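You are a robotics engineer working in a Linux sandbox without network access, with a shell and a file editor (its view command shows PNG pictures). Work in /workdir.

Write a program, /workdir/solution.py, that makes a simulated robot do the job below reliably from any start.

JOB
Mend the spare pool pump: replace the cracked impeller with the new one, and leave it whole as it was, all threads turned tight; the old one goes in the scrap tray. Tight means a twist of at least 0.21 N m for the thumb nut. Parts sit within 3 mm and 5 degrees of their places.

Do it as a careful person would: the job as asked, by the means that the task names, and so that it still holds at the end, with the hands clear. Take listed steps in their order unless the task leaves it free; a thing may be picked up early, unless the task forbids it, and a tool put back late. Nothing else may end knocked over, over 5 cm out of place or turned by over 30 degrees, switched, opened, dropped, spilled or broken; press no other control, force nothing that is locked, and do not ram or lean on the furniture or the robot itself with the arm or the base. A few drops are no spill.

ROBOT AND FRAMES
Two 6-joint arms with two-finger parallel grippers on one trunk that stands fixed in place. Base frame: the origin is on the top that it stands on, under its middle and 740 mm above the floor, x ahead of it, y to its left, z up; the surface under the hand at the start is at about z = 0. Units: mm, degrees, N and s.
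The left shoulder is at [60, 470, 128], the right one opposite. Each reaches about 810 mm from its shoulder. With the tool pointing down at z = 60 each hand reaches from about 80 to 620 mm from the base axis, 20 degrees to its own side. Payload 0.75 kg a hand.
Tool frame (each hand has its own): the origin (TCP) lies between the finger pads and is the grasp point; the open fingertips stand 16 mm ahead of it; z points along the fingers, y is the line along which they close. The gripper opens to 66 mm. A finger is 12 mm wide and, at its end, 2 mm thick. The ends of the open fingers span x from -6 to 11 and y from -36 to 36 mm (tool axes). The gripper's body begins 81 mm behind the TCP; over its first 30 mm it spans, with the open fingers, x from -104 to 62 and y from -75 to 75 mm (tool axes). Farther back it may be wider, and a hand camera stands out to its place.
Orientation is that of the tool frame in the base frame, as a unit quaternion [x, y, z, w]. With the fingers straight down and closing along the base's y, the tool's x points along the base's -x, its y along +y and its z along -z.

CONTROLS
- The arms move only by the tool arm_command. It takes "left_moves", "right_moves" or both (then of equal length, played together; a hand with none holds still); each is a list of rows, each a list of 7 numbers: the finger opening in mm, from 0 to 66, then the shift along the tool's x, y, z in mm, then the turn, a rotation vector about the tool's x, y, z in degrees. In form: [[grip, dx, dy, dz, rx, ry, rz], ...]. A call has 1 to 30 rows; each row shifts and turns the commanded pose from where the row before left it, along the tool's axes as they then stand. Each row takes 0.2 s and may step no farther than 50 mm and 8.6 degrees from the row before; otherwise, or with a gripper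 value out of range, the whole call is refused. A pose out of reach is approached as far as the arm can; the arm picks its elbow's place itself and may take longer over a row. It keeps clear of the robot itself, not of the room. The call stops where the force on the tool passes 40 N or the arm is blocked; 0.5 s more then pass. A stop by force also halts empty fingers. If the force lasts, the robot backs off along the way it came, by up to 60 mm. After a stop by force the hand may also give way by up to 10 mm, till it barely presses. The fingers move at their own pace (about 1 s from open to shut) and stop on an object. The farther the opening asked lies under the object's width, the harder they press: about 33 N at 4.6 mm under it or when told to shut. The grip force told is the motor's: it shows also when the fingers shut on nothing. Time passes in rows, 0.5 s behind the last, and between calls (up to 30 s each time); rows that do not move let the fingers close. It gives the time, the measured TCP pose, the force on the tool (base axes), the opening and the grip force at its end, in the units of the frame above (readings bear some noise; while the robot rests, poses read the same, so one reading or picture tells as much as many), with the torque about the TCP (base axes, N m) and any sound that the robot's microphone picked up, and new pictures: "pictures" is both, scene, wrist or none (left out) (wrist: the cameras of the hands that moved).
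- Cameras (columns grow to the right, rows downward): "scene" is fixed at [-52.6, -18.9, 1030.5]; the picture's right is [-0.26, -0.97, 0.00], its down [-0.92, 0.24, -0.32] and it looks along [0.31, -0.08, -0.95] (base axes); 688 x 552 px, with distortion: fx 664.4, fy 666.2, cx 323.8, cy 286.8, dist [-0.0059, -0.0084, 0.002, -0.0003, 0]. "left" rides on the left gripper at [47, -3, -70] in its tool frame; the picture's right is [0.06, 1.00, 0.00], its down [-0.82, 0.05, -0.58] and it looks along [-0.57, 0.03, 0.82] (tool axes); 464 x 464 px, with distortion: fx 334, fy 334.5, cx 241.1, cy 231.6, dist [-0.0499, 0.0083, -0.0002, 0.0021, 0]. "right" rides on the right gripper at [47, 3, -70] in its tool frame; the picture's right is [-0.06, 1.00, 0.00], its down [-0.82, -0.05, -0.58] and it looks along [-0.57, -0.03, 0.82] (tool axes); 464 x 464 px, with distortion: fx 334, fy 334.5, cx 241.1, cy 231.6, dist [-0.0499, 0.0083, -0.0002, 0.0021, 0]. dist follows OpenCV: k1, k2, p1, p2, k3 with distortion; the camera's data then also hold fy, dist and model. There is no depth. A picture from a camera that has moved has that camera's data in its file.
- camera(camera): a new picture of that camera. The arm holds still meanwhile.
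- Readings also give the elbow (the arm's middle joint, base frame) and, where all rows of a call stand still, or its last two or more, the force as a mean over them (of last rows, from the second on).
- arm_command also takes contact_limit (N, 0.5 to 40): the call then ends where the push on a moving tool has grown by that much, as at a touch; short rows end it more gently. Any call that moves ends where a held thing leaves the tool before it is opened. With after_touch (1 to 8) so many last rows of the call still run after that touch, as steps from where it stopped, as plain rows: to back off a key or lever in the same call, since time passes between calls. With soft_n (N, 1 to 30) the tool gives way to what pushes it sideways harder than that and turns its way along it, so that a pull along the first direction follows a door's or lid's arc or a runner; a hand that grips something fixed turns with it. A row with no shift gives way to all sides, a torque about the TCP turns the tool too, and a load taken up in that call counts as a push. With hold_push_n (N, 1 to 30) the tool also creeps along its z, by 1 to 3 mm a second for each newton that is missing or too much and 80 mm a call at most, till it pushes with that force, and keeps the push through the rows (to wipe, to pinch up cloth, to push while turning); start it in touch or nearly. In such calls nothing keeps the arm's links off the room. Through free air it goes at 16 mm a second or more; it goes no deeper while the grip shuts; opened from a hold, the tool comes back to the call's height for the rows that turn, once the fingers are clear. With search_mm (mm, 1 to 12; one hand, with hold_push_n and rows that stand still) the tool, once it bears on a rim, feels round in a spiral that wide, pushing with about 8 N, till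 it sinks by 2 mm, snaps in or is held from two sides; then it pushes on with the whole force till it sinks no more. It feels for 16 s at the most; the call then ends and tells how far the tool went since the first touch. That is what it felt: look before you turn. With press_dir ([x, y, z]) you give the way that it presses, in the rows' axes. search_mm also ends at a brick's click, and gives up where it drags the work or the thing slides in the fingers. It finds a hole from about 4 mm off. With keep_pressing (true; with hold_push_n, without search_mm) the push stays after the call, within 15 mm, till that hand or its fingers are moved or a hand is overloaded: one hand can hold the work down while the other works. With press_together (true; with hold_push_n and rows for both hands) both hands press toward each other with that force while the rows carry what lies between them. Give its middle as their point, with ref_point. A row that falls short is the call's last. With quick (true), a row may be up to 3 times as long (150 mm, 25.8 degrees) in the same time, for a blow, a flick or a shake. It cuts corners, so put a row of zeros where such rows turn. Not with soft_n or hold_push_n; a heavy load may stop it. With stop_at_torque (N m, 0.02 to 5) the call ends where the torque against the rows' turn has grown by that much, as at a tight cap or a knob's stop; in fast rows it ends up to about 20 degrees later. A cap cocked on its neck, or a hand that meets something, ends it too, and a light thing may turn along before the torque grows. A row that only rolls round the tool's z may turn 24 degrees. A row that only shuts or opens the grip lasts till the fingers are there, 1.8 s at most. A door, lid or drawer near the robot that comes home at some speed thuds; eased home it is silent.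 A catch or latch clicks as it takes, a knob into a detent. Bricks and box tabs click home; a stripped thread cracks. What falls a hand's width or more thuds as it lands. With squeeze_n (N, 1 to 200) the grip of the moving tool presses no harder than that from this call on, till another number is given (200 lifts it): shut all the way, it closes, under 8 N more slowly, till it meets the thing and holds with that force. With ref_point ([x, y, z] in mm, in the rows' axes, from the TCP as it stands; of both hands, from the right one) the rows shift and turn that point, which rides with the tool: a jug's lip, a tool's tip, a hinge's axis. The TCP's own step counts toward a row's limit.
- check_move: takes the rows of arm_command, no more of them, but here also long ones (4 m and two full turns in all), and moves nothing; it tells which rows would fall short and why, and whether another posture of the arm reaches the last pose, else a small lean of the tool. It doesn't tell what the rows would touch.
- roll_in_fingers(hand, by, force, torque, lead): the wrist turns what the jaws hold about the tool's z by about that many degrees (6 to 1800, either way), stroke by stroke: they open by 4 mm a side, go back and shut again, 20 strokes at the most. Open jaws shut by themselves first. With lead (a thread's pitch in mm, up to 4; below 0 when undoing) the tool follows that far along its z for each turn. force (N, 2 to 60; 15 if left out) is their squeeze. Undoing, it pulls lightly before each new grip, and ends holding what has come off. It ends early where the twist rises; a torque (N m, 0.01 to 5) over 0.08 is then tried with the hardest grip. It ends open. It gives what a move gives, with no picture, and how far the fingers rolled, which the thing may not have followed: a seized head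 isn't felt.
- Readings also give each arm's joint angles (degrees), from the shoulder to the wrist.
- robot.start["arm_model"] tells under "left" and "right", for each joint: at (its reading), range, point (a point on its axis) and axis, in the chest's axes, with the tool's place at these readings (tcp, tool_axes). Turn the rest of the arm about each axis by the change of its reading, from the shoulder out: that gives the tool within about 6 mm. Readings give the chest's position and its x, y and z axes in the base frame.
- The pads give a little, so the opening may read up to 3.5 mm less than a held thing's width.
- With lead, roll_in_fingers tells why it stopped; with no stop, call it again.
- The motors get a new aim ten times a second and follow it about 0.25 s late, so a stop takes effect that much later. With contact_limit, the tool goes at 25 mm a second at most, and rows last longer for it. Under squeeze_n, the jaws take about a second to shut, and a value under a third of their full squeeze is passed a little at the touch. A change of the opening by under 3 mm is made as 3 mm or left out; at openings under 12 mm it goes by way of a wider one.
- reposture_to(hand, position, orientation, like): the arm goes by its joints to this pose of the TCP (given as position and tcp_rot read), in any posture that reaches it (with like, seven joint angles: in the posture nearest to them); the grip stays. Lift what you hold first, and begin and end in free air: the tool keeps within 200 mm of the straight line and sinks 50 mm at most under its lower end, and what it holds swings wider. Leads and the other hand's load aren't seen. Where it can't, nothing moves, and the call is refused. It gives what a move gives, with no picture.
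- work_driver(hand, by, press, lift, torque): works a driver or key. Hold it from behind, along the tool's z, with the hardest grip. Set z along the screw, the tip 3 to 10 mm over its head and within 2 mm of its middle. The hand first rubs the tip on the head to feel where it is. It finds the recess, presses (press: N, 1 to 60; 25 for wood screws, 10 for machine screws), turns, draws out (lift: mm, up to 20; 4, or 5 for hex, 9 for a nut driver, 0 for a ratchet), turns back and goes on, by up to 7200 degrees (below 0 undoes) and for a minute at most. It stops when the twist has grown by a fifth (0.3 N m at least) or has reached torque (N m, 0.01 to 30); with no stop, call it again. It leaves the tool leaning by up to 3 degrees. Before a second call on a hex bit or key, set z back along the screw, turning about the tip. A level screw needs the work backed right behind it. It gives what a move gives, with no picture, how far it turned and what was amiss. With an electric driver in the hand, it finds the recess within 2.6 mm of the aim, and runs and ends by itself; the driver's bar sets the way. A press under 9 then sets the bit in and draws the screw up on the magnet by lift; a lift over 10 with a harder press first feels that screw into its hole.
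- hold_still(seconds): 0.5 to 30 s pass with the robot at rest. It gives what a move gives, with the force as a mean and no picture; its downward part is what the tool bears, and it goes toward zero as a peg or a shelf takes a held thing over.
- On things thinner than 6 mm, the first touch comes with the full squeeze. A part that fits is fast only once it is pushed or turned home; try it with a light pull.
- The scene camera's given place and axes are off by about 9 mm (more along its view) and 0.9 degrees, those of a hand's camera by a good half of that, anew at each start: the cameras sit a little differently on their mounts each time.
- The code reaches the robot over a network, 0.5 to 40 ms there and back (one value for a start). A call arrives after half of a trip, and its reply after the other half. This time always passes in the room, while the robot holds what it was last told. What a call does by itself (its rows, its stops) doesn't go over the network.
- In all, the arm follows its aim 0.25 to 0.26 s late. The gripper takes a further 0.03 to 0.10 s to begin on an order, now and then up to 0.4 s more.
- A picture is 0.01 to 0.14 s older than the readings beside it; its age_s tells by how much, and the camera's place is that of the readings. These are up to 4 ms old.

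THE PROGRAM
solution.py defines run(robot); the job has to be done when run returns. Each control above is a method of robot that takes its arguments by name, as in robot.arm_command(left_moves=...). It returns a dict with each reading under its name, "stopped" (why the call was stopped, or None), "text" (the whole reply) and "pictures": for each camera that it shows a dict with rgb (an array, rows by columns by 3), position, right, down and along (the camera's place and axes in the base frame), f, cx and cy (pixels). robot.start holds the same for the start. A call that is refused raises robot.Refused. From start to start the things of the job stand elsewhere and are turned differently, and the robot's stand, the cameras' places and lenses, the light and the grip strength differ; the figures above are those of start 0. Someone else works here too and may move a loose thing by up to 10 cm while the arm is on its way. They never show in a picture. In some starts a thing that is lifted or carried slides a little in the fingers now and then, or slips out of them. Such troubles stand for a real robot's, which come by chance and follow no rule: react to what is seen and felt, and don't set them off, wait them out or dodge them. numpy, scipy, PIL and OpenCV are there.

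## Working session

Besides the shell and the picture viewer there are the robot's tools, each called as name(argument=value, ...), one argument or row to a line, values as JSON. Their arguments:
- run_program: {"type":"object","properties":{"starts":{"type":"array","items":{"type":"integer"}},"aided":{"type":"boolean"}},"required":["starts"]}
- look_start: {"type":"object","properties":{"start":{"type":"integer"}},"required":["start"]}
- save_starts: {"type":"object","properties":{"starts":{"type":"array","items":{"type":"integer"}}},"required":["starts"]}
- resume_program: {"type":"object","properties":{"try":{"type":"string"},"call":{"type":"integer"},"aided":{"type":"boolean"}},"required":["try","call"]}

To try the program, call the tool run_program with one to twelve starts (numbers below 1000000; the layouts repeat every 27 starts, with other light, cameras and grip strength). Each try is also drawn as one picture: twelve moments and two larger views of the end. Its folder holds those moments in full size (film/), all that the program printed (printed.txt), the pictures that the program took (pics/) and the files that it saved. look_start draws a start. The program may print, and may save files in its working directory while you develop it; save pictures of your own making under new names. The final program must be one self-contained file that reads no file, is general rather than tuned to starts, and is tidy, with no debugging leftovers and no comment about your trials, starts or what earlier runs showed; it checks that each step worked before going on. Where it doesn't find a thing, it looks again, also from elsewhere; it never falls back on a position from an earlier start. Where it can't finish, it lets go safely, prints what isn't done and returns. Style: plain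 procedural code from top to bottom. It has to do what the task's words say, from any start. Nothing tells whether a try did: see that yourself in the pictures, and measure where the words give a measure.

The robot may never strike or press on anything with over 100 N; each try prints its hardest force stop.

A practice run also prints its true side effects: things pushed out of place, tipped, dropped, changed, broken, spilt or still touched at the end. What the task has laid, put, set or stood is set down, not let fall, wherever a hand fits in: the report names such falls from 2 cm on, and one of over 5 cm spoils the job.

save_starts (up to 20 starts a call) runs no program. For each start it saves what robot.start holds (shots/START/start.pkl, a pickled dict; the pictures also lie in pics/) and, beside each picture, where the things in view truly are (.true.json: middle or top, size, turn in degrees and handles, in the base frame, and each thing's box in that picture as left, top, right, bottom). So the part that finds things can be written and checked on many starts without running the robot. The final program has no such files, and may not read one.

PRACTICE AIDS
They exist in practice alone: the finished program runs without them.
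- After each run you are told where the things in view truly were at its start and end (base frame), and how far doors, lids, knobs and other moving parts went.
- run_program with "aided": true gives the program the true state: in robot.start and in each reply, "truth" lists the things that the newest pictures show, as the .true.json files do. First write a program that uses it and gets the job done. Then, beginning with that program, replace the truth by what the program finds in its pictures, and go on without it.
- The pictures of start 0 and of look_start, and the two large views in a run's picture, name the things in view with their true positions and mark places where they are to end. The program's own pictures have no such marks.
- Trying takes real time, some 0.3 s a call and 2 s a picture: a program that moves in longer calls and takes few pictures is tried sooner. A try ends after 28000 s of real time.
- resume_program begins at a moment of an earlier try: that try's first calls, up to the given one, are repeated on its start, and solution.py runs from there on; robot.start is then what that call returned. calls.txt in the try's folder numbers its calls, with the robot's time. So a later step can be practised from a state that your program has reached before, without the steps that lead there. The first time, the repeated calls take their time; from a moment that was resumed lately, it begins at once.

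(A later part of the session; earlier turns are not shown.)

View /workdir/pics/all1s.png

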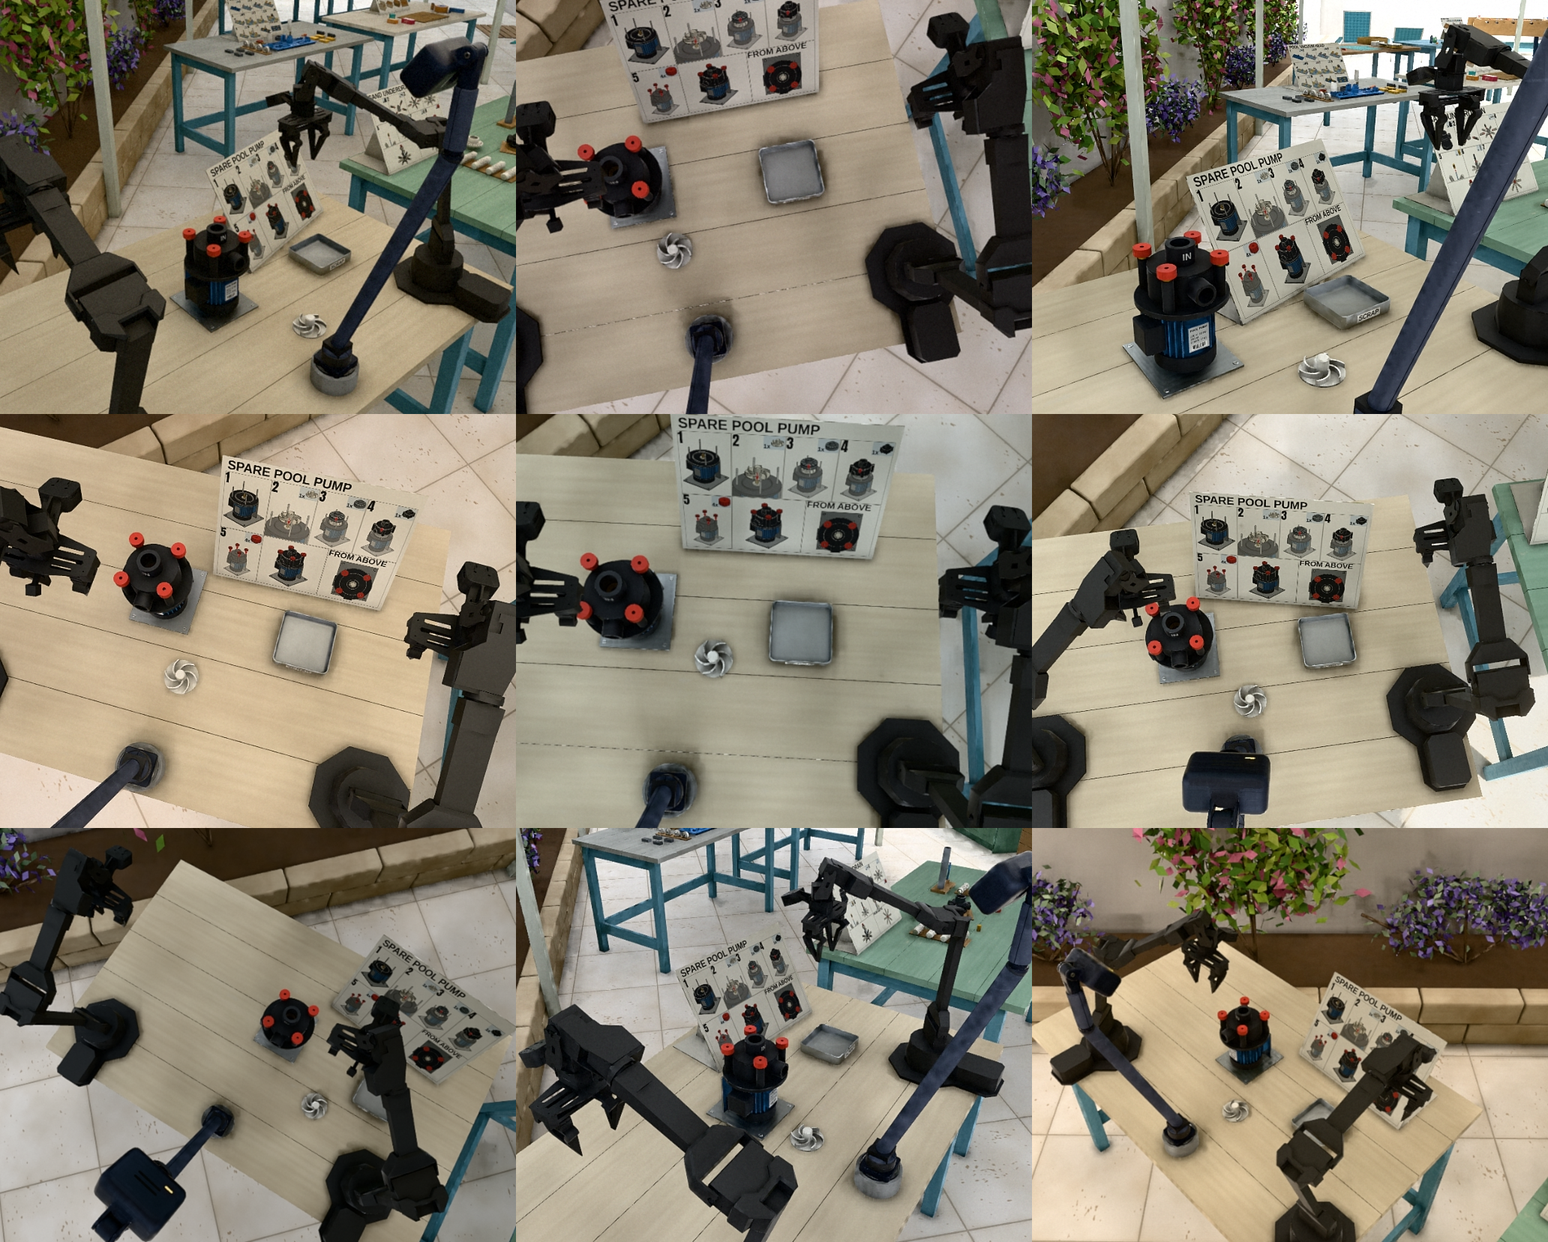

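View /workdir/pics/all2s.png

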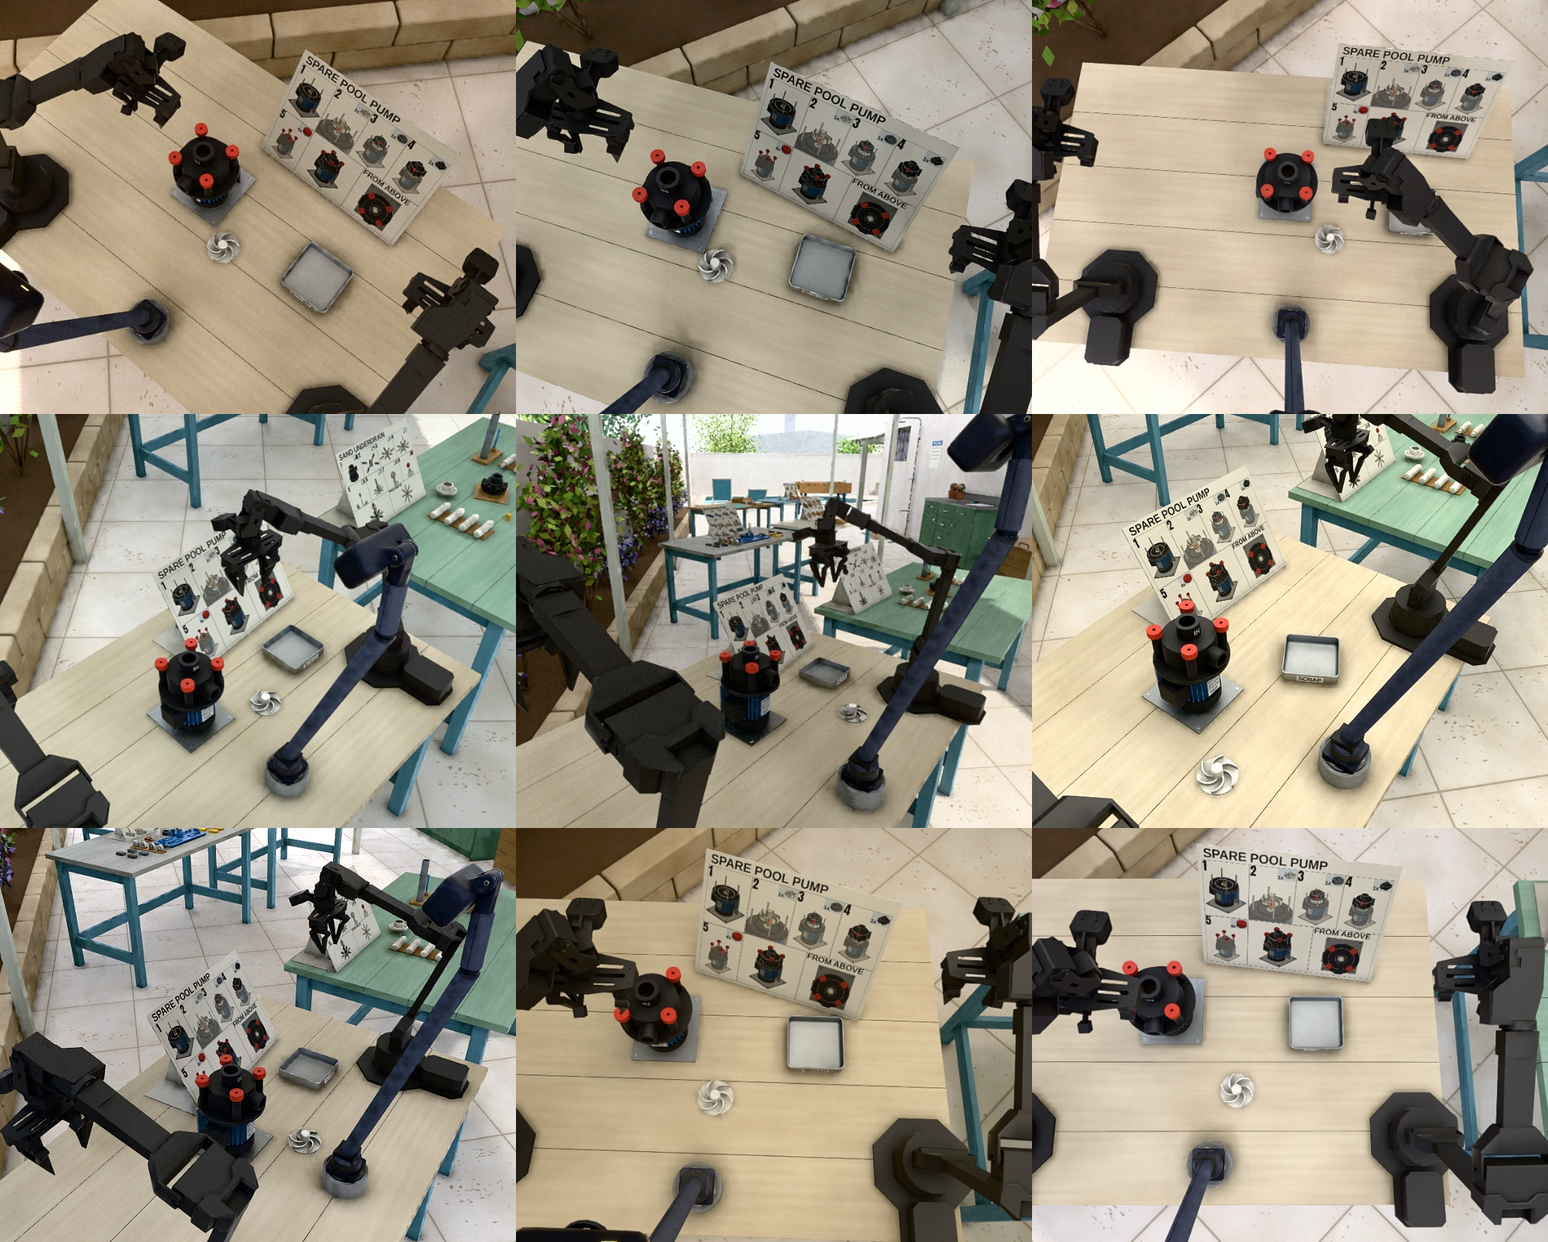

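```bash
mkdir -p /workdir/dev; cd /workdir; cat > dev/base0.py <<'EOF'
import numpy as np, cv2, pickle, time
from scipy.spatial.transform import Rotation as Rot
np.set_printoptions(precision=2, suppress=True, linewidth=200)
S={}
DOWN=np.diag([-1.,1.,-1.])
def Rz(a): return Rot.from_euler('z',a,degrees=True).as_matrix()
def Ry(a): return Rot.from_euler('y',a,degrees=True).as_matrix()
def Rx(a): return Rot.from_euler('x',a,degrees=True).as_matrix()
def rv(R): return Rot.from_matrix(R).as_rotvec(degrees=True)
def upd(r):
    for k,v in r.items():
        S[k]=v
    return r
def pose(h): return np.array(S[h+'_position'],float), Rot.from_quat(S[h+'_tcp_rot']).as_matrix()
def rows_to(p0,R0,p,R,grip,step=25,ang=8):
    w=rv(R0.T@R); n=int(max(1,np.ceil(np.linalg.norm(p-p0)/step),np.ceil(np.linalg.norm(w)/ang)))
    rows=[];Rc=R0
    for i in range(n):
        rows.append([grip,*(Rc.T@(p-p0)/n),*(w/n)]); Rc=Rc@Rot.from_rotvec(w/n,degrees=True).as_matrix()
    return [[float(x) for x in r] for r in rows]
def go(robot,h,p,R,grip=66,step=25,**kw):
    p=np.array(p,float)
    rows=rows_to(*pose(h),p,R,grip,step)
    for i in range(0,len(rows),30):
        r=upd(robot.arm_command(**{h+'_moves':rows[i:i+30]},**kw))
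    q,Q=pose(h)
    print('go',h,p,'->',q,'err',q-p,'rot',rv(Q@R.T),'F',S[h+'_ft_force'],'stop',r['stopped'],'t',r['time'])
    return r
EOF
cat dev/base0.py > solution.py; cat >> solution.py <<'EOF'
def run(robot):
    import os,sys
    print(os.getcwd(), os.path.exists('/workdir/dev/base0.py'), sys.version)
    upd(robot.start)
    print(robot.start.keys())
    h='left'
    r=go(robot,h,[300,200,360],DOWN); print(r['text']); print(r.keys())
    for i in range(3):
        r=upd(robot.arm_command(left_moves=[[66,0,0,0,0,0,0]])); print(pose(h)[0],rv(pose(h)[1]@DOWN.T),r['time'])
    for i in range(6):
        r=upd(robot.arm_command(left_moves=[[66,1,0,0,0,0,0]])); print('x+1',pose(h)[0],rv(pose(h)[1]@DOWN.T),S['left_ft_force'])
    for i in range(6):
        r=upd(robot.arm_command(left_moves=[[66,0,1,0,0,0,0]])); print('y+1',pose(h)[0],rv(pose(h)[1]@DOWN.T),S['left_ft_force'])
    for i in range(6):
        r=upd(robot.arm_command(left_moves=[[66,0,0,1,0,0,0]])); print('z+1',pose(h)[0],rv(pose(h)[1]@DOWN.T),S['left_ft_force'])
    for i in range(6):
        r=upd(robot.arm_command(left_moves=[[66,0,0,-1,0,0,0]])); print('z-1',pose(h)[0],rv(pose(h)[1]@DOWN.T),S['left_ft_force'])
    for p in ([290,106,300],[303,152,260],[348,106,260]):
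        go(robot,h,p,DOWN)
        r=robot.camera(camera='left'); print(r.keys()); print(r['text']); print(r.get('truth'))
    for g in (40,30,20,0):
        r=upd(robot.arm_command(left_moves=[[g,0,0,0,0,0,0]],pictures='wrist')); print(r['left_grip_width'],r['left_grip_force'],r['time'])
    r=go(robot,'right',[300,-250,300],Rz(90)@DOWN)
    r=go(robot,'right',[340,-30,240],Rz(90)@Ry(-30)@DOWN,pictures='both')
    print(r['text'])
EOF
```

```text
(no output)
```

run_program(
  starts=[3],
  aided=true,
)

```text
start 3: the program ran to its end; ended at 35 s after 40 calls; force stops 0; side effects: none; picture: runs/003_start3/film.png
truly, at the start (base frame, mm): new impeller middle [212.0, -18.0, 16.0], turned 155.0 degrees; pump diffuser middle [348.0, 106.0, 161.0], turned -90.0 degrees; pump housing middle [334.0, 106.0, 181.0], turned -90.0 degrees; thumb nut middle [303.0, 152.0, 202.0], turned -90.0 degrees; thumb nut middle [394.0, 152.0, 202.0], turned -90.0 degrees; thumb nut middle [303.0, 61.0, 202.0], turned -90.0 degrees; thumb nut middle [394.0, 61.0, 202.0], turned -90.0 degrees; spare scrap top [328.0, -244.0, 4.0], turned -90.0 degrees; scrap tray middle [328.0, -244.0, 15.0], turned -90.0 degrees; leaflet middle [549.0, -198.0, 133.0], turned -103.0 degrees
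truly, at the end (base frame, mm): new impeller middle [212.0, -18.0, 16.0], turned 155.0 degrees; pump diffuser middle [348.0, 106.0, 161.0], turned -90.0 degrees; pump housing middle [334.0, 106.0, 181.0], turned -90.0 degrees; thumb nut middle [303.0, 152.0, 202.0], turned -90.0 degrees; thumb nut middle [394.0, 152.0, 202.0], turned -90.0 degrees; thumb nut middle [303.0, 61.0, 202.0], turned -90.0 degrees; thumb nut middle [394.0, 61.0, 202.0], turned -90.0 degrees; cracked impeller middle [348.0, 106.0, 158.0], turned -90.0 degrees; leaflet middle [549.0, -198.0, 133.0], turned -103.0 degrees; scrap tray middle [328.0, -244.0, 15.0], turned -90.0 degrees
, 31.0], 'yaw': 155.0, 'tilt': 0, 'foot_top_z': [0.0, 31.0]}, {'name': 'pump diffuser', 'centre': [348.0, 106.0, 161.0], 'size': [92.0, 92.0, 46.0], 'yaw': -90.0, 'tilt': 0, 'foot_top_z': [138.0, 184.0]}, {'name': 'pump housing', 'centre': [334.0, 106.0, 181.0], 'size': [109.0, 136.0, 86.0], 'yaw': -90.0, 'tilt': 0, 'foot_top_z': [138.0, 224.0]}, {'name': 'thumb nut', 'centre': [303.0, 152.0, 202.0], 'size': [30.0, 30.0, 19.0], 'yaw': -90.0, 'tilt': 0, 'foot_top_z': [192.0, 211.0]}, {'name': 'thumb nut', 'centre': [394.0, 152.0, 202.0], 'size': [30.0, 30.0, 19.0], 'yaw': -90.0, 'tilt': 0, 'foot_top_z': [192.0, 211.0]}, {'name': 'thumb nut', 'centre': [303.0, 61.0, 202.0], 'size': [30.0, 30.0, 19.0], 'yaw': -90.0, 'tilt': 0, 'foot_top_z': [192.0, 211.0]}, {'name': 'thumb nut', 'centre': [394.0, 61.0, 202.0], 'size': [30.0, 30.0, 19.0], 'yaw': -90.0, 'tilt': 0, 'foot_top_z': [192.0, 211.0]}, {'name': 'cracked impeller', 'centre': [348.0, 106.0, 158.0], 'size': [80.0, 80.0, 31.0], 'yaw': -90.0, 'tilt': 0, 'foot_top_z': [142.0, 173.0]}, {'name': 'spare scrap', 'top': [328.0, -244.0, 4.0], 'size': [124.0, 124.0], 'yaw':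 -90.0}, {'name': 'scrap tray', 'centre': [328.0, -244.0, 15.0], 'size': [130.0, 130.0, 30.0], 'yaw': -90.0, 'tilt': 0, 'foot_top_z': [0.0, 30.0]}, {'name': 'leaflet', 'centre': [549.0, -198.0, 133.0], 'size': [420.0, 193.0, 265.0], 'yaw': -103.0, 'tilt': 0, 'foot_top_z': [0.0, 265.0]}]
39.9 0.1 26.3
30.0 0.2 27.2
20.1 0.1 28.2
0.0 25.8 29.3
go right [ 300. -250.  300.] -> [ 296.9 -253.4  296.3] err [-3.1 -3.4 -3.7] rot [-1.05  0.41 -0.81] F [-4.4, -5.9, -5.7] stop None t 32.3
go right [340. -30. 240.] -> [340.1 -31.  241.7] err [ 0.1 -1.   1.7] rot [-0.49  0.05  0.43] F [-6.9, -9.1, -4.8] stop None t 34.8
time: 34.8
left_position: [348.4, 107.7, 264.6]
left_tcp_rot: [0.001, 1.0, -0.005, 0.004]
left_ft_force: [1.5, -2.6, 2.3]
left_torque: [0.04, 0.08, 0.03]
left_grip_width: 0.0
left_grip_force: 26.0
left_joint angles: [51.5, 23.1, 0.0, 50.7, 0.0, 105.4, 51.4]
left_elbow: [167.0, 335.0, 381.0]
right_position: [340.1, -31.0, 241.7]
right_tcp_rot: [0.686, -0.681, -0.181, -0.179]
right_ft_force: [-6.9, -9.1, -4.8]
right_torque: [-0.16, 0.06, -0.03]
right_grip_width: 66.0
right_grip_force: 0.1
right_joint angles: [50.5, 16.5, 0.0, 70.2, 19.5, 71.0, -42.7]
right_elbow: [150.9, -360.0, 398.8]
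right joints allow a turn about the tool's z of: [210.0, -130.0]
chest position: [0.0, 0.1, 127.9]
chest axes: [[1.0, 0.0, 0.0], [0.0, 1.0, 0.0], [0.0, 0.0, 1.0]]
```

```bash
cd /workdir/runs/003_start3; ls . pics; grep -v "^\[{'name" printed.txt | cut -c1-260 | head -75; head -5 calls.txt
```

```text
.:
calls.txt
film
film.png
pics
printed.txt
solution.py

pics:
000_left.json
000_left.png
000_right.json
000_right.png
000_scene.json
000_scene.png
034_left.json
034_left.png
036_left.json
036_left.png
038_left.json
038_left.png
039_left.json
039_left.png
041_left.json
041_left.png
042_left.json
042_left.png
043_left.json
043_left.png
046_right.json
046_right.png
046_scene.json
046_scene.png
/workdir/runs/003_start3 True 3.13.15 (main, Aug  5 2026, 12:25:43) [GCC 15.3.0]
dict_keys(['stopped', 'text', 'time', 'left_position', 'left_tcp_rot', 'left_ft_force', 'left_torque', 'left_grip_width', 'left_grip_force', 'left_joint angles', 'left_elbow', 'right_position', 'right_tcp_rot', 'right_ft_force', 'right_torque', 'right_grip_wid
go left [300. 200. 360.] -> [300.2 195.9 357.4] err [ 0.2 -4.1 -2.6] rot [0.34 0.34 0.11] F [6.3, -8.1, 7.6] stop None t 0.9
time: 0.9
left_position: [300.2, 195.9, 357.4]
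left_tcp_rot: [-0.001, 1.0, 0.003, -0.003]
left_ft_force: [6.3, -8.1, 7.6]
left_torque: [0.12, 0.04, 0.12]
left_grip_width: 66.0
left_grip_force: 0.0
left_joint angles: [48.8, 8.1, 0.0, 54.0, 0.0, 118.5, 48.9]
left_elbow: [126.9, 394.0, 417.0]
right_position: [300.5, -469.8, 324.1]
right_tcp_rot: [0.001, 1.0, 0.0, -0.007]
right_ft_force: [0.0, -0.6, 1.4]
right_torque: [-0.03, 0.09, -0.05]
right_grip_width: 66.0
right_grip_force: 0.1
right_joint angles: [0.1, -19.1, 0.0, 91.0, 0.0, 108.9, 0.1]
right_elbow: [18.0, -469.9, 431.0]
left joints allow a turn about the tool's z of: [220.0, -120.0]
chest position: [0.0, 0.1, 127.9]
chest axes: [[1.0, 0.0, 0.0], [0.0, 1.0, 0.0], [0.0, 0.0, 1.0]]
dict_keys(['stopped', 'text', 'time', 'left_position', 'left_tcp_rot', 'left_ft_force', 'left_torque', 'left_grip_width', 'left_grip_force', 'left_joint angles', 'left_elbow', 'right_position', 'right_tcp_rot', 'right_ft_force', 'right_torque', 'right_grip_wid
[300.6 196.3 357.4] [0.23 0.34 0.11] 1.6
[300.6 196.4 357.5] [0.23 0.34 0.23] 2.4
[300.5 196.4 357.5] [0.23 0.34 0.23] 3.1
x+1 [299.7 197.3 357.4] [0.23 0.34 0.23] [8.1, -9.7, 9.7]
x+1 [299.3 198.  357.1] [0.23 0.34 0.23] [6.7, -8.6, 8.5]
x+1 [299.1 198.3 357. ] [0.23 0.34 0.23] [7.6, -8.9, 8.2]
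x+1 [299.1 198.3 357.1] [0.23 0.34 0.23] [5.1, -5.1, 3.6]
x+1 [297.9 199.3 357.7] [0.23 0.34 0.23] [7.4, -8.0, 8.0]
x+1 [297.7 198.8 357.1] [0.34 0.34 0.11] [6.5, -7.0, 8.3]
y+1 [296.8 199.5 357.6] [0.23 0.23 0.11] [6.3, -7.0, 6.6]
y+1 [296.3 200.  357.5] [0.34 0.46 0.11] [7.2, -8.1, 8.2]
y+1 [295.5 201.2 357.5] [0.34 0.46 0.11] [7.1, -7.4, 8.7]
y+1 [294.6 201.9 357.6] [0.34 0.46 0.11] [6.8, -8.0, 8.1]
y+1 [294.4 202.4 356.8] [0.23 0.46 0.11] [5.7, -8.0, 8.1]
y+1 [295.  203.5 357.3] [0.23 0.23 0.11] [6.2, -8.0, 7.6]
z+1 [294.8 203.8 356.5] [0.23 0.23 0.11] [6.1, -8.0, 7.3]
z+1 [294.6 204.2 354.7] [0.34 0.34 0.11] [7.5, -8.2, 8.1]
z+1 [294.6 204.3 354.7] [0.34 0.34 0.11] [4.8, -5.6, 5.4]
z+1 [294.6 204.1 353. ] [0.34 0.34 0.23] [6.1, -8.0, 7.6]
z+1 [294.5 204.  352.2] [0.34 0.34 0.23] [6.2, -7.8, 7.5]
z+1 [294.5 204.5 351.3] [0.34 0.34 0.23] [7.0, -7.7, 8.5]
z-1 [294.4 204.7 351.3] [0.34 0.34 0.23] [2.2, -2.9, -0.2]
z-1 [294.3 204.8 351.4] [0.34 0.34 0.23] [1.8, -3.1, -0.4]
z-1 [293.5 205.4 351.7] [0.46 0.57 0.23] [-2.5, 2.3, -6.6]
z-1 [293.4 205.9 352.7] [0.46 0.46 0.23] [-2.2, -0.3, -6.2]
z-1 [292.9 206.3 355.6] [0.34 0.34 0.23] [-4.2, 3.5, -6.1]
z-1 [292.5 206.8 359.7] [0.   0.23 0.23] [-4.9, 4.8, -7.9]
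go left [290. 106. 300.] -> [289.6 109.1 299.2] err [-0.4  3.1 -0.8] rot [ 0.23  0.   -0.34] F [-6.2, 9.8, -6.7] stop None t 22.7
dict_keys(['stopped', 'text', 'taken', 'truth', 'pictures'])
taken
go left [303. 152. 260.] -> [304.3 144.8 255.8] err [ 1.3 -7.2 -4.2] rot [0.46 0.23 0.  ] F [6.0, -9.0, 5.1] stop None t 23.9
dict_keys(['stopped', 'text', 'taken', 'truth', 'pictures'])
taken
go left [348. 106. 260.] -> [346.5 108.5 264.7] err [-1.5  2.5  4.7] rot [-0.46 -0.23  0.34] F [-8.9, 8.9, -6.7] stop None t 25.1
dict_keys(['stopped', 'text', 'taken', 'truth', 'pictures'])
taken
39.9 0.1 26.3
30.0 0.2 27.2
20.1 0.1 28.2
0.0 25.8 29.3
go right [ 300. -250.  300.] -> [ 296.9 -253.4  296.3] err [-3.1 -3.4 -3.7] rot [-1.05  0.41 -0.81] F [-4.4, -5.9, -5.7] stop None t 32.3
go right [340. -30. 240.] -> [340.1 -31.  241.7] err [ 0.1 -1.   1.7] rot [-0.49  0.05  0.43] F [-6.9, -9.1, -4.8] stop None t 34.8
time: 34.8
left_position: [348.4, 107.7, 264.6]
left_tcp_rot: [0.001, 1.0, -0.005, 0.004]
left_ft_force: [1.5, -2.6, 2.3]
left_torque: [0.04, 0.08, 0.03]
left_grip_width: 0.0
left_grip_force: 26.0
left_joint angles: [51.5, 23.1, 0.0, 50.7, 0.0, 105.4, 51.4]
left_elbow: [167.0, 335.0, 381.0]
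1 0.9 s arm_command
2 1.6 s arm_command
3 2.4 s arm_command
4 3.1 s arm_command
5 3.9 s arm_command
```

```bash
cd /workdir; cat > dev/mont.py <<'EOF'
#!/usr/bin/env python3
import sys
from PIL import Image, ImageDraw
# mont.py out cols scale files... ; file may have :x0,y0,x1,y1 crop
out,cols,scale=sys.argv[1],int(sys.argv[2]),float(sys.argv[3])
ims=[]
for f in sys.argv[4:]:
    crop=None
    if ':' in f: f,c=f.split(':'); crop=tuple(map(int,c.split(',')))
    im=Image.open(f).convert('RGB')
    if crop: im=im.crop(crop)
    im=im.resize((int(im.width*scale),int(im.height*scale)),Image.LANCZOS)
    d=ImageDraw.Draw(im); t=f.split('/')[-1][:-4]; d.rectangle((0,0,6*len(t)+4,12),fill=(0,0,0)); d.text((2,0),t,fill=(255,255,0))
    ims.append(im)
w=max(i.width for i in ims); h=max(i.height for i in ims)
W=Image.new('RGB',(w*min(cols,len(ims)),h*((len(ims)+cols-1)//cols)))
for k,i in enumerate(ims): W.paste(i,(w*(k%cols),h*(k//cols)))
W.save(out)
EOF
chmod +x dev/mont.py; P=runs/003_start3/pics; dev/mont.py pics/m.png 3 1.2 $P/034_left.png $P/036_left.png $P/038_left.png $P/041_left.png $P/043_left.png $P/046_right.png
```

```text
(no output)
```

View /workdir/pics/m.png

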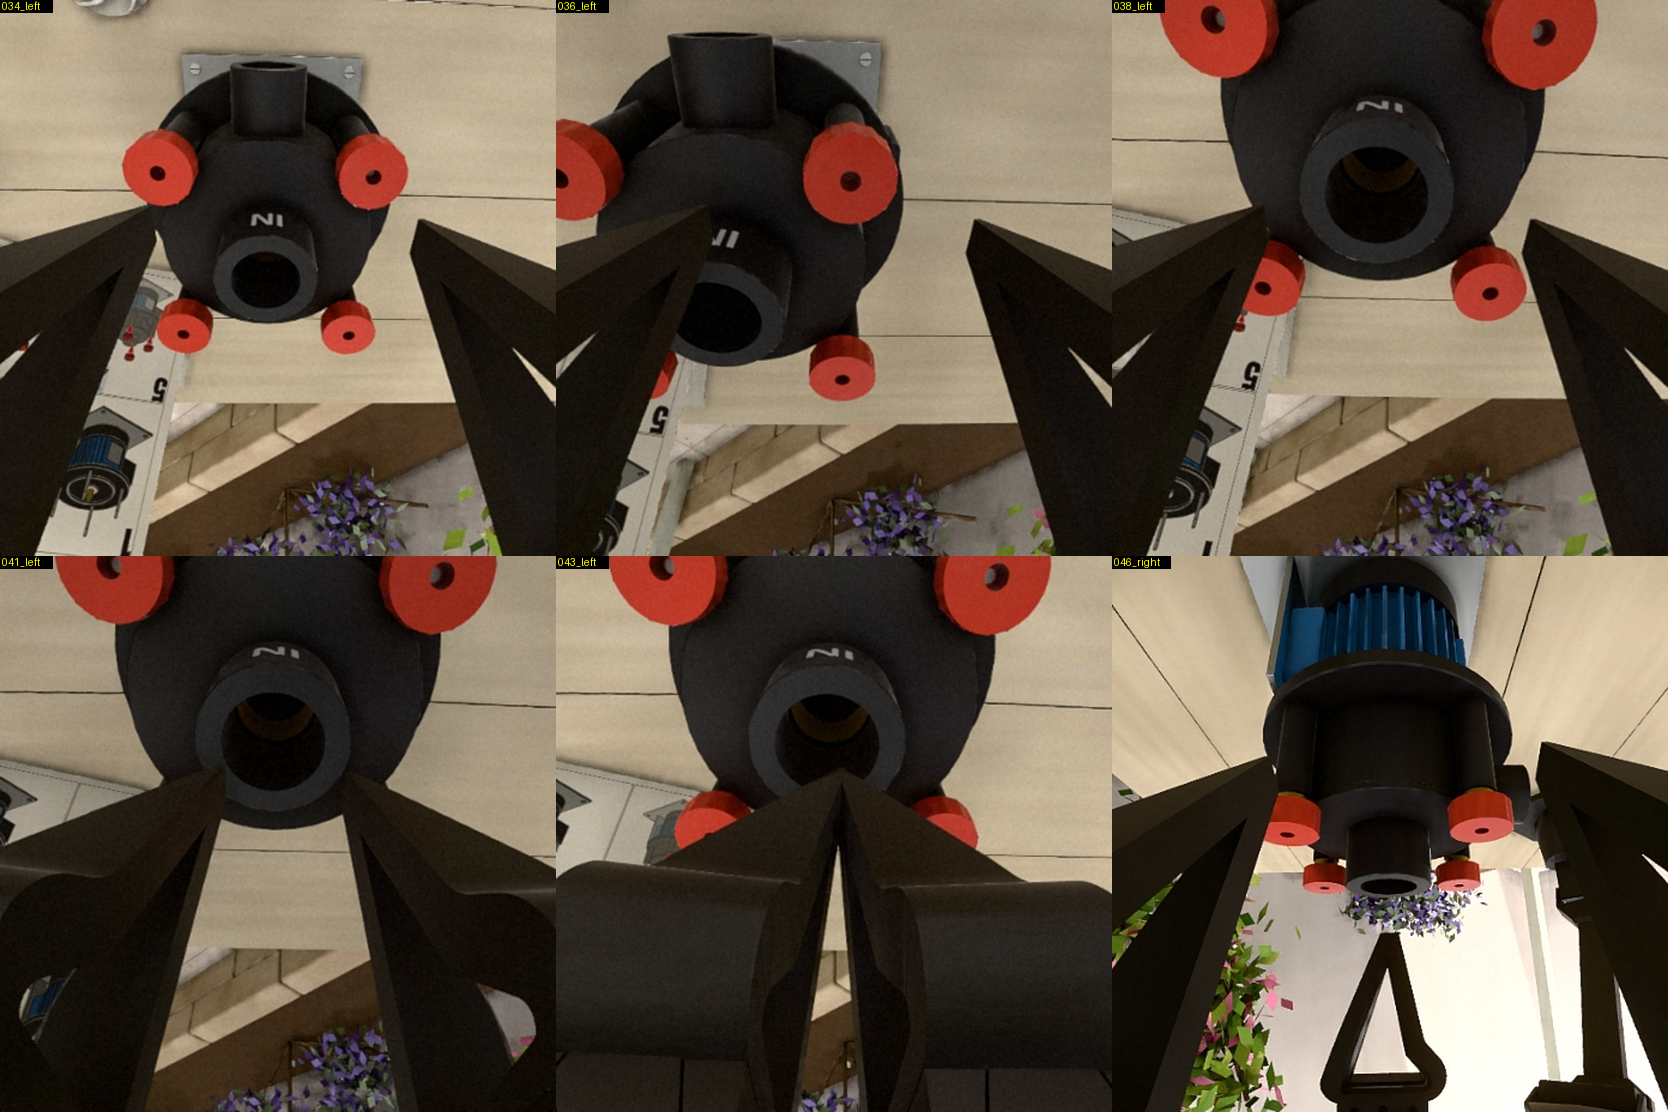

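```bash
cd /workdir; cat > dev/base0.py <<'EOF'
import numpy as np, cv2, pickle, time
from scipy.spatial.transform import Rotation as Rot
np.set_printoptions(precision=2, suppress=True, linewidth=200)
S={}; CMD={}; LOG=[]
DOWN=np.diag([-1.,1.,-1.])
def Rz(a): return Rot.from_euler('z',a,degrees=True).as_matrix()
def Ry(a): return Rot.from_euler('y',a,degrees=True).as_matrix()
def Rx(a): return Rot.from_euler('x',a,degrees=True).as_matrix()
def rv(R): return Rot.from_matrix(R).as_rotvec(degrees=True)
def upd(r):
    for k,v in r.items():
        S[k]=v
    return r
def pose(h): return np.array(S[h+'_position'],float), Rot.from_quat(S[h+'_tcp_rot']).as_matrix()
def rows_to(p0,R0,p,R,grip,step=25,ang=8):
    w=rv(R0.T@R); n=int(max(1,np.ceil(np.linalg.norm(p-p0)/step),np.ceil(np.linalg.norm(w)/ang)))
    rows=[];Rc=R0
    for i in range(n):
        rows.append([grip,*(Rc.T@(p-p0)/n),*(w/n)]); Rc=Rc@Rot.from_rotvec(w/n,degrees=True).as_matrix()
    return [[float(x) for x in r] for r in rows]
def go(robot,h,p,R,grip=66,step=25,**kw):
    p=np.array(p,float)
    if h not in CMD: CMD[h]=pose(h)
    rows=rows_to(*CMD[h],p,R,grip,step)
    for i in range(0,len(rows),30):
        r=upd(robot.arm_command(**{h+'_moves':rows[i:i+30]},**kw))
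    CMD[h]=(p,R)
    q,Q=pose(h)
    print('go',h,p,'->',q,'err',q-p,'rot',rv(Q@R.T),'F',S[h+'_ft_force'],'stop',r['stopped'],'t',r['time'])
    return r
def snap(robot,h,tag=''):
    r=upd(robot.arm_command(**{h+'_moves':[[G[h],0,0,0,0,0,0]]},pictures='wrist'))
    LOG.append(dict(tag=tag,h=h,r={k:v for k,v in r.items() if k not in('text',)}))
    return r
G={'left':66,'right':66}
def dump(robot):
    pickle.dump(dict(log=LOG,start=robot.start),open('log.pkl','wb'))
EOF
cat dev/base0.py > solution.py; cat >> solution.py <<'EOF'
def run(robot):
    upd(robot.start)
    c=np.mean([t['centre'] for t in robot.start['truth'] if t['name']=='thumb nut'],0)
    h='left'
    p,R=pose('right'); go(robot,'right',[300,-470,340],DOWN)
    for yaw in (0,40,80,0,-40,-80,-120,-150,-80,0):
        for d,z,tilt in (([-50,0],320,0),([-25,10],290,0)) :
            R=Rz(yaw)@DOWN
            go(robot,h,[*(c[:2]+Rz(yaw)[:2,:2]@d),z],R); snap(robot,h)
    for d,z,tx,ty in (([0,0],300,0,25),([-10,0],300,0,12),([-90,0],280,0,-20),([-50,30],300,-15,0),([-50,-30],300,15,0),([-90,0],340,0,0),([-50,50],340,0,0),([-50,-50],340,0,0),([-50,0],380,0,0)):
        go(robot,h,[*(c[:2]+d),z],Rx(tx)@Ry(ty)@DOWN); snap(robot,h)
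    for g in (50,30,15,0,66):
        G[h]=g; snap(robot,h,'grip')
    dump(robot)
EOF
```

```text
(no output)
```

run_program(
  starts=[3,5,8],
  aided=true,
)

```text
start 3: the program ran to its end; ended at 67 s after 64 calls; force stops 0; side effects: none; picture: runs/004_start3/film.png
truly, at the start (base frame, mm): new impeller middle [212.0, -18.0, 16.0], turned 155.0 degrees; pump diffuser middle [348.0, 106.0, 161.0], turned -90.0 degrees; pump housing middle [334.0, 106.0, 181.0], turned -90.0 degrees; thumb nut middle [303.0, 152.0, 202.0], turned -90.0 degrees; thumb nut middle [394.0, 152.0, 202.0], turned -90.0 degrees; thumb nut middle [303.0, 61.0, 202.0], turned -90.0 degrees; thumb nut middle [394.0, 61.0, 202.0], turned -90.0 degrees; spare scrap top [328.0, -244.0, 4.0], turned -90.0 degrees; scrap tray middle [328.0, -244.0, 15.0], turned -90.0 degrees; leaflet middle [549.0, -198.0, 133.0], turned -103.0 degrees
truly, at the end (base frame, mm): new impeller middle [212.0, -18.0, 16.0], turned 155.0 degrees; pump diffuser middle [348.0, 106.0, 161.0], turned -90.0 degrees; pump housing middle [334.0, 106.0, 181.0], turned -90.0 degrees; thumb nut middle [303.0, 152.0, 202.0], turned -90.0 degrees; thumb nut middle [394.0, 152.0, 202.0], turned -90.0 degrees; thumb nut middle [303.0, 61.0, 202.0], turned -90.0 degrees; thumb nut middle [394.0, 61.0, 202.0], turned -90.0 degrees; spare scrap top [328.0, -244.0, 4.0], turned -90.0 degrees; scrap tray middle [328.0, -244.0, 15.0], turned -90.0 degrees; leaflet middle [549.0, -198.0, 133.0], turned -103.0 degrees
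-> [375.8 147.1 274.2] err [ 21.79  14.24 -15.8 ] rot [ -0.27  -0.68 -22.02] F [-0.7, 4.0, 0.6] stop None t 25.2
go left [373.5 149.8 320. ] -> [397.8 152.  302.6] err [ 24.3   2.2 -17.4] rot [ -0.33  -0.59 -21.46] F [-10.2, 9.6, -9.6] stop None t 27.5
go left [369.66 123.15 290.  ] -> [389.3 127.5 266.3] err [ 19.64   4.35 -23.7 ] rot [  0.24   0.27 -21.93] F [12.1, -12.1, 6.5] stop None t 29.1
go left [391.8 131.5 320. ] -> [403.  127.2 293.8] err [ 11.2  -4.3 -26.2] rot [ -0.24  -0.42 -14.94] F [-4.3, 1.5, -1.9] stop None t 31.4
go left [375.15 110.34 290.  ] -> [384.1 112.3 257.5] err [  8.95   1.96 -32.5 ] rot [  0.41   0.23 -15.75] F [12.4, -13.0, 5.0] stop None t 33.0
go left [339.82 155.74 320.  ] -> [363.3 161.6 287.7] err [ 23.48   5.86 -32.3 ] rot [  0.16   0.01 -15.84] F [8.7, -8.3, 5.6] stop None t 36.2
go left [354.01 132.86 290.  ] -> [368.7 141.8 266.8] err [ 14.69   8.94 -23.2 ] rot [ -0.5   -0.78 -15.27] F [-0.9, 1.0, 2.1] stop None t 38.0
go left [298.5 106.5 320. ] -> [311.1 129.  287.1] err [ 12.6  22.5 -32.9] rot [  0.46   0.   -15.51] F [4.6, -5.5, 0.9] stop None t 41.5
go left [323.5 116.5 290. ] -> [332.9 132.8 268.9] err [  9.4  16.3 -21.1] rot [ -0.57  -0.92 -15.17] F [-0.6, -1.5, 3.9] stop None t 43.2
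go left [348.5 106.5 300. ] -> [345.4 123.2 270.4] err [ -3.1  16.7 -29.6] rot [ -1.9  -10.21 -15.49] F [-10.0, 11.1, -8.6] stop None t 45.1
go left [338.5 106.5 300. ] -> [340.3 123.9 262.4] err [  1.8  17.4 -37.6] rot [ -1.33  -9.06 -14.9 ] F [9.0, -11.0, 5.4] stop None t 46.8
go left [258.5 106.5 280. ] -> [265.4 143.5 229.2] err [  6.9  37.  -50.8] rot [ -1.05  -9.64 -15.26] F [3.1, -7.1, 1.9] stop None t 48.9
go left [298.5 136.5 300. ] -> [304.5 166.8 257.7] err [  6.   30.3 -42.3] rot [ -1.53 -10.23 -15.14] F [-5.1, 3.9, -3.8] stop None t 51.1
go left [298.5  76.5 300. ] -> [291.3 109.6 259. ] err [ -7.2  33.1 -41. ] rot [ -1.83 -10.01 -15.72] F [-3.7, 10.1, -4.9] stop None t 53.2
go left [258.5 106.5 340. ] -> [256.7 145.  288.9] err [ -1.8  38.5 -51.1] rot [ -1.04 -10.24 -15.19] F [3.0, -8.7, 4.5] stop None t 55.1
go left [298.5 156.5 340. ] -> [306.5 185.2 292.4] err [  8.   28.7 -47.6] rot [ -1.04  -9.55 -15.18] F [1.8, -2.8, -1.5] stop None t 57.0
go left [298.5  56.5 340. ] -> [279.4  93.4 299.2] err [-19.1  36.9 -40.8] rot [ -1.38 -10.13 -15.65] F [-3.6, 8.6, -6.1] stop None t 59.1
go left [298.5 106.5 380. ] -> [285.5 136.6 333.4] err [-13.   30.1 -46.6] rot [ -1.04  -9.9  -15.31] F [2.2, -4.9, 1.9] stop None t 61.0

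start 5: the program ran to its end; ended at 71 s after 64 calls; force stops 2, the hardest at 40 N; side effects: none; picture: runs/004_start5/film.png
truly, at the start (base frame, mm): new impeller middle [190.0, -68.0, 16.0], turned -46.0 degrees; pump housing middle [334.0, -35.0, 181.0], turned -90.0 degrees; thumb nut middle [303.0, 10.0, 202.0], turned -90.0 degrees; thumb nut middle [394.0, 10.0, 202.0], turned -90.0 degrees; thumb nut middle [303.0, -81.0, 202.0], turned -90.0 degrees; thumb nut middle [394.0, -81.0, 202.0], turned -90.0 degrees; spare scrap top [328.0, -385.0, 4.0], turned -90.0 degrees; leaflet middle [528.0, -317.0, 133.0], turned -98.0 degrees; scrap tray middle [328.0, -385.0, 15.0], turned -90.0 degrees
truly, at the end (base frame, mm): new impeller middle [190.0, -68.0, 16.0], turned -46.0 degrees; pump diffuser middle [348.0, -35.0, 161.0], turned -90.0 degrees; pump housing middle [334.0, -35.0, 181.0], turned -90.0 degrees; thumb nut middle [303.0, 10.0, 202.0], turned -90.0 degrees; thumb nut middle [394.0, 10.0, 201.0], turned -90.0 degrees; thumb nut middle [303.0, -81.0, 201.0], turned -90.0 degrees; thumb nut middle [394.0, -81.0, 202.0], turned -90.0 degrees; spare scrap top [328.0, -385.0, 4.0], turned -90.0 degrees; scrap tray middle [328.0, -385.0, 15.0], turned -90.0 degrees; leaflet middle [528.0, -317.0, 133.0], turned -98.0 degrees
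, 6.5, -6.1] stop None t 30.9
go left [369.66 -18.85 290.  ] -> [415.1  77.  237.5] err [ 45.44  95.85 -52.5 ] rot [ -3.27  -3.09 -19.09] F [13.5, -14.7, 7.4] stop None t 32.8
go left [391.8 -10.5 320. ] -> [416.   78.5 257.1] err [ 24.2  89.  -62.9] rot [-4.95 -3.23  3.53] F [-5.9, 5.8, -2.6] stop None t 34.4
go left [375.15 -31.66 290.  ] -> [416.7  78.3 225. ] err [ 41.55 109.96 -65.  ] rot [-1.23  0.15  3.46] F [6.9, -9.4, 3.3] stop stopped in row 1 (left hand): the force on the tool passed its limit at 40 N (the readings are from after the stop); the commanded pose is now the measured one t 36.3
go left [339.82  13.74 320.  ] -> [376.7 120.3 253.9] err [ 36.88 106.56 -66.1 ] rot [-1.16  0.22  2.59] F [10.5, -11.7, 6.1] stop None t 39.4
go left [354.01  -9.14 290.  ] -> [391.2 105.6 228.9] err [ 37.19 114.74 -61.1 ] rot [-1.    0.24  3.81] F [-9.6, 12.2, -7.2] stop None t 41.0
go left [298.5 -35.5 320. ] -> [339.6  73.5 257.9] err [ 41.1 109.  -62.1] rot [-0.92  0.23  3.44] F [-7.9, 11.6, -7.1] stop None t 44.5
go left [323.5 -25.5 290. ] -> [364.1  80.2 224.8] err [ 40.6 105.7 -65.2] rot [-0.69  0.23  3.55] F [8.8, -12.0, 5.4] stop None t 46.1
go left [348.5 -35.5 300. ] -> [389.5  55.8 216.7] err [ 41.   91.3 -83.3] rot [ -4.99 -14.5    6.17] F [0.2, -2.4, -4.9] stop stopped in row 4 (left hand): the arm was blocked; the commanded pose is now the measured one t 48.9
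go left [338.5 -35.5 300. ] -> [386.6  49.  220.1] err [ 48.1  84.5 -79.9] rot [-2.9  -9.35  5.38] F [-3.5, 4.1, -7.4] stop None t 50.6
go left [258.5 -35.5 280. ] -> [344.7  17.1 238.8] err [ 86.2  52.6 -41.2] rot [ 5.11 -7.09 16.1 ] F [0.8, 9.4, 12.8] stop None t 52.6
go left [298.5  -5.5 300. ] -> [363.3  32.4 226. ] err [ 64.8  37.9 -74. ] rot [16.8  -6.07  6.83] F [-7.0, 10.0, -12.5] stop None t 54.7
go left [298.5 -65.5 300. ] -> [347.1  23.4 222.9] err [ 48.6  88.9 -77.1] rot [ -6.94 -16.39   6.32] F [-4.5, 9.7, -1.4] stop None t 56.9
go left [258.5 -35.5 340. ] -> [311.1  22.7 242.5] err [ 52.6  58.2 -97.5] rot [  6.21 -10.46   7.24] F [2.5, -2.6, -2.7] stop None t 58.9
go left [298.5  14.5 340. ] -> [353.9  55.6 263.3] err [ 55.4  41.1 -76.7] rot [ 4.13 -9.64  7.23] F [-5.0, 10.7, -12.4] stop None t 60.7
go left [298.5 -85.5 340. ] -> [330.4   2.5 263.2] err [ 31.9  88.  -76.8] rot [ -3.68 -14.61   5.18] F [3.2, -8.8, 8.8] stop None t 62.8
go left [298.5 -35.5 380. ] -> [330.5   9.6 263.7] err [  32.    45.1 -116.3] rot [ -2.3  -14.02   5.86] F [1.6, -3.9, -1.6] stop None t 64.6

start 8: the program ran to its end; ended at 67 s after 64 calls; force stops 0; side effects: none; picture: runs/004_start8/film.png
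truly, at the start (base frame, mm): new impeller middle [192.0, 2.0, 16.0], turned 160.0 degrees; pump housing middle [370.0, 71.0, 181.0], turned -90.0 degrees; thumb nut middle [338.0, 116.0, 202.0], turned -90.0 degrees; thumb nut middle [429.0, 116.0, 202.0], turned -90.0 degrees; thumb nut middle [338.0, 25.0, 202.0], turned -90.0 degrees; thumb nut middle [429.0, 25.0, 202.0], turned -90.0 degrees; spare scrap top [363.0, -279.0, 4.0], turned -90.0 degrees; scrap tray middle [363.0, -279.0, 15.0], turned -90.0 degrees
truly, at the end (base frame, mm): new impeller middle [192.0, 2.0, 16.0], turned 160.0 degrees; pump housing middle [370.0, 71.0, 181.0], turned -90.0 degrees; thumb nut middle [338.0, 116.0, 202.0], turned -90.0 degrees; thumb nut middle [429.0, 116.0, 202.0], turned -90.0 degrees; thumb nut middle [338.0, 25.0, 202.0], turned -90.0 degrees; thumb nut middle [429.0, 25.0, 202.0], turned -90.0 degrees; spare scrap top [363.0, -279.0, 4.0], turned -90.0 degrees; scrap tray middle [363.0, -279.0, 15.0], turned -90.0 degrees
e t 24.5
go left [389.01  96.86 290.  ] -> [398.  139.3 275.1] err [  8.99  42.44 -14.9 ] rot [ -0.4   -0.12 -38.66] F [3.1, -2.0, 4.2] stop None t 26.1
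go left [408.5 113.8 320. ] -> [412.8 137.  289. ] err [  4.3  23.2 -31. ] rot [  0.03   0.42 -24.98] F [-1.1, -0.7, 1.2] stop None t 28.2
go left [404.66  87.15 290.  ] -> [401.3 115.4 251.7] err [ -3.36  28.25 -38.3 ] rot [  0.54   1.38 -25.19] F [11.1, -11.2, 6.8] stop None t 29.9
go left [426.8  95.5 320. ] -> [406.1 114.5 276.4] err [-20.7  19.  -43.6] rot [-0.22 -0.06 -7.74] F [-5.4, 4.7, -2.5] stop None t 31.8
go left [410.15  74.34 290.  ] -> [395.7 101.9 244.5] err [-14.45  27.56 -45.5 ] rot [-0.08 -0.14 -7.04] F [12.6, -9.8, 11.1] stop None t 33.5
go left [374.82 119.74 320.  ] -> [359.3 143.3 267.8] err [-15.52  23.56 -52.2 ] rot [ 0.44  0.53 -8.54] F [10.1, -10.6, 6.2] stop None t 36.5
go left [389.01  96.86 290.  ] -> [371.1 126.9 242.8] err [-17.91  30.04 -47.2 ] rot [ 0.37  0.44 -7.73] F [-8.2, 10.1, -5.9] stop None t 38.2
go left [333.5  70.5 320. ] -> [314.8 104.9 264.2] err [-18.7  34.4 -55.8] rot [ 0.92  0.8  -7.68] F [1.7, -1.3, -2.6] stop None t 41.8
go left [358.5  80.5 290. ] -> [337.3 109.5 243.9] err [-21.2  29.  -46.1] rot [-0.23 -0.11 -7.57] F [3.3, -4.8, 4.4] stop None t 43.4
go left [383.5  70.5 300. ] -> [352.6 101.9 248.6] err [-30.9  31.4 -51.4] rot [-0.73 -8.85 -8.07] F [-10.8, 11.3, -8.7] stop None t 45.2
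go left [373.5  70.5 300. ] -> [345.4 101.8 241.3] err [-28.1  31.3 -58.7] rot [-0.08 -7.74 -7.38] F [9.9, -12.3, 6.5] stop None t 46.9
go left [293.5  70.5 280. ] -> [267.9 111.3 212.9] err [-25.6  40.8 -67.1] rot [-0.36 -7.95 -7.87] F [3.4, -9.2, 2.9] stop None t 48.9
go left [333.5 100.5 300. ] -> [306.8 141.1 236.1] err [-26.7  40.6 -63.9] rot [ 0.11 -8.6  -7.32] F [-4.9, 4.5, -4.3] stop None t 50.9
go left [333.5  40.5 300. ] -> [300.8  80.8 240.9] err [-32.7  40.3 -59.1] rot [-0.68 -8.43 -8.06] F [-5.7, 13.2, -7.2] stop None t 53.1
go left [293.5  70.5 340. ] -> [259.5 111.8 273.5] err [-34.   41.3 -66.5] rot [ 0.11 -8.61 -8.26] F [3.4, -10.7, 5.3] stop None t 54.9
go left [333.5 120.5 340. ] -> [304.9 157.6 278.6] err [-28.6  37.1 -61.4] rot [-0.11 -8.38 -7.46] F [5.0, -10.0, 5.7] stop None t 56.8
go left [333.5  20.5 340. ] -> [289.   63.3 280.9] err [-44.5  42.8 -59.1] rot [-0.23 -8.38 -7.92] F [-5.6, 12.8, -7.3] stop None t 58.8
go left [333.5  70.5 380. ] -> [289.6 106.4 315.4] err [-43.9  35.9 -64.6] rot [-0.11 -8.38 -7.58] F [5.3, -9.6, 6.1] stop None t 60.8
```

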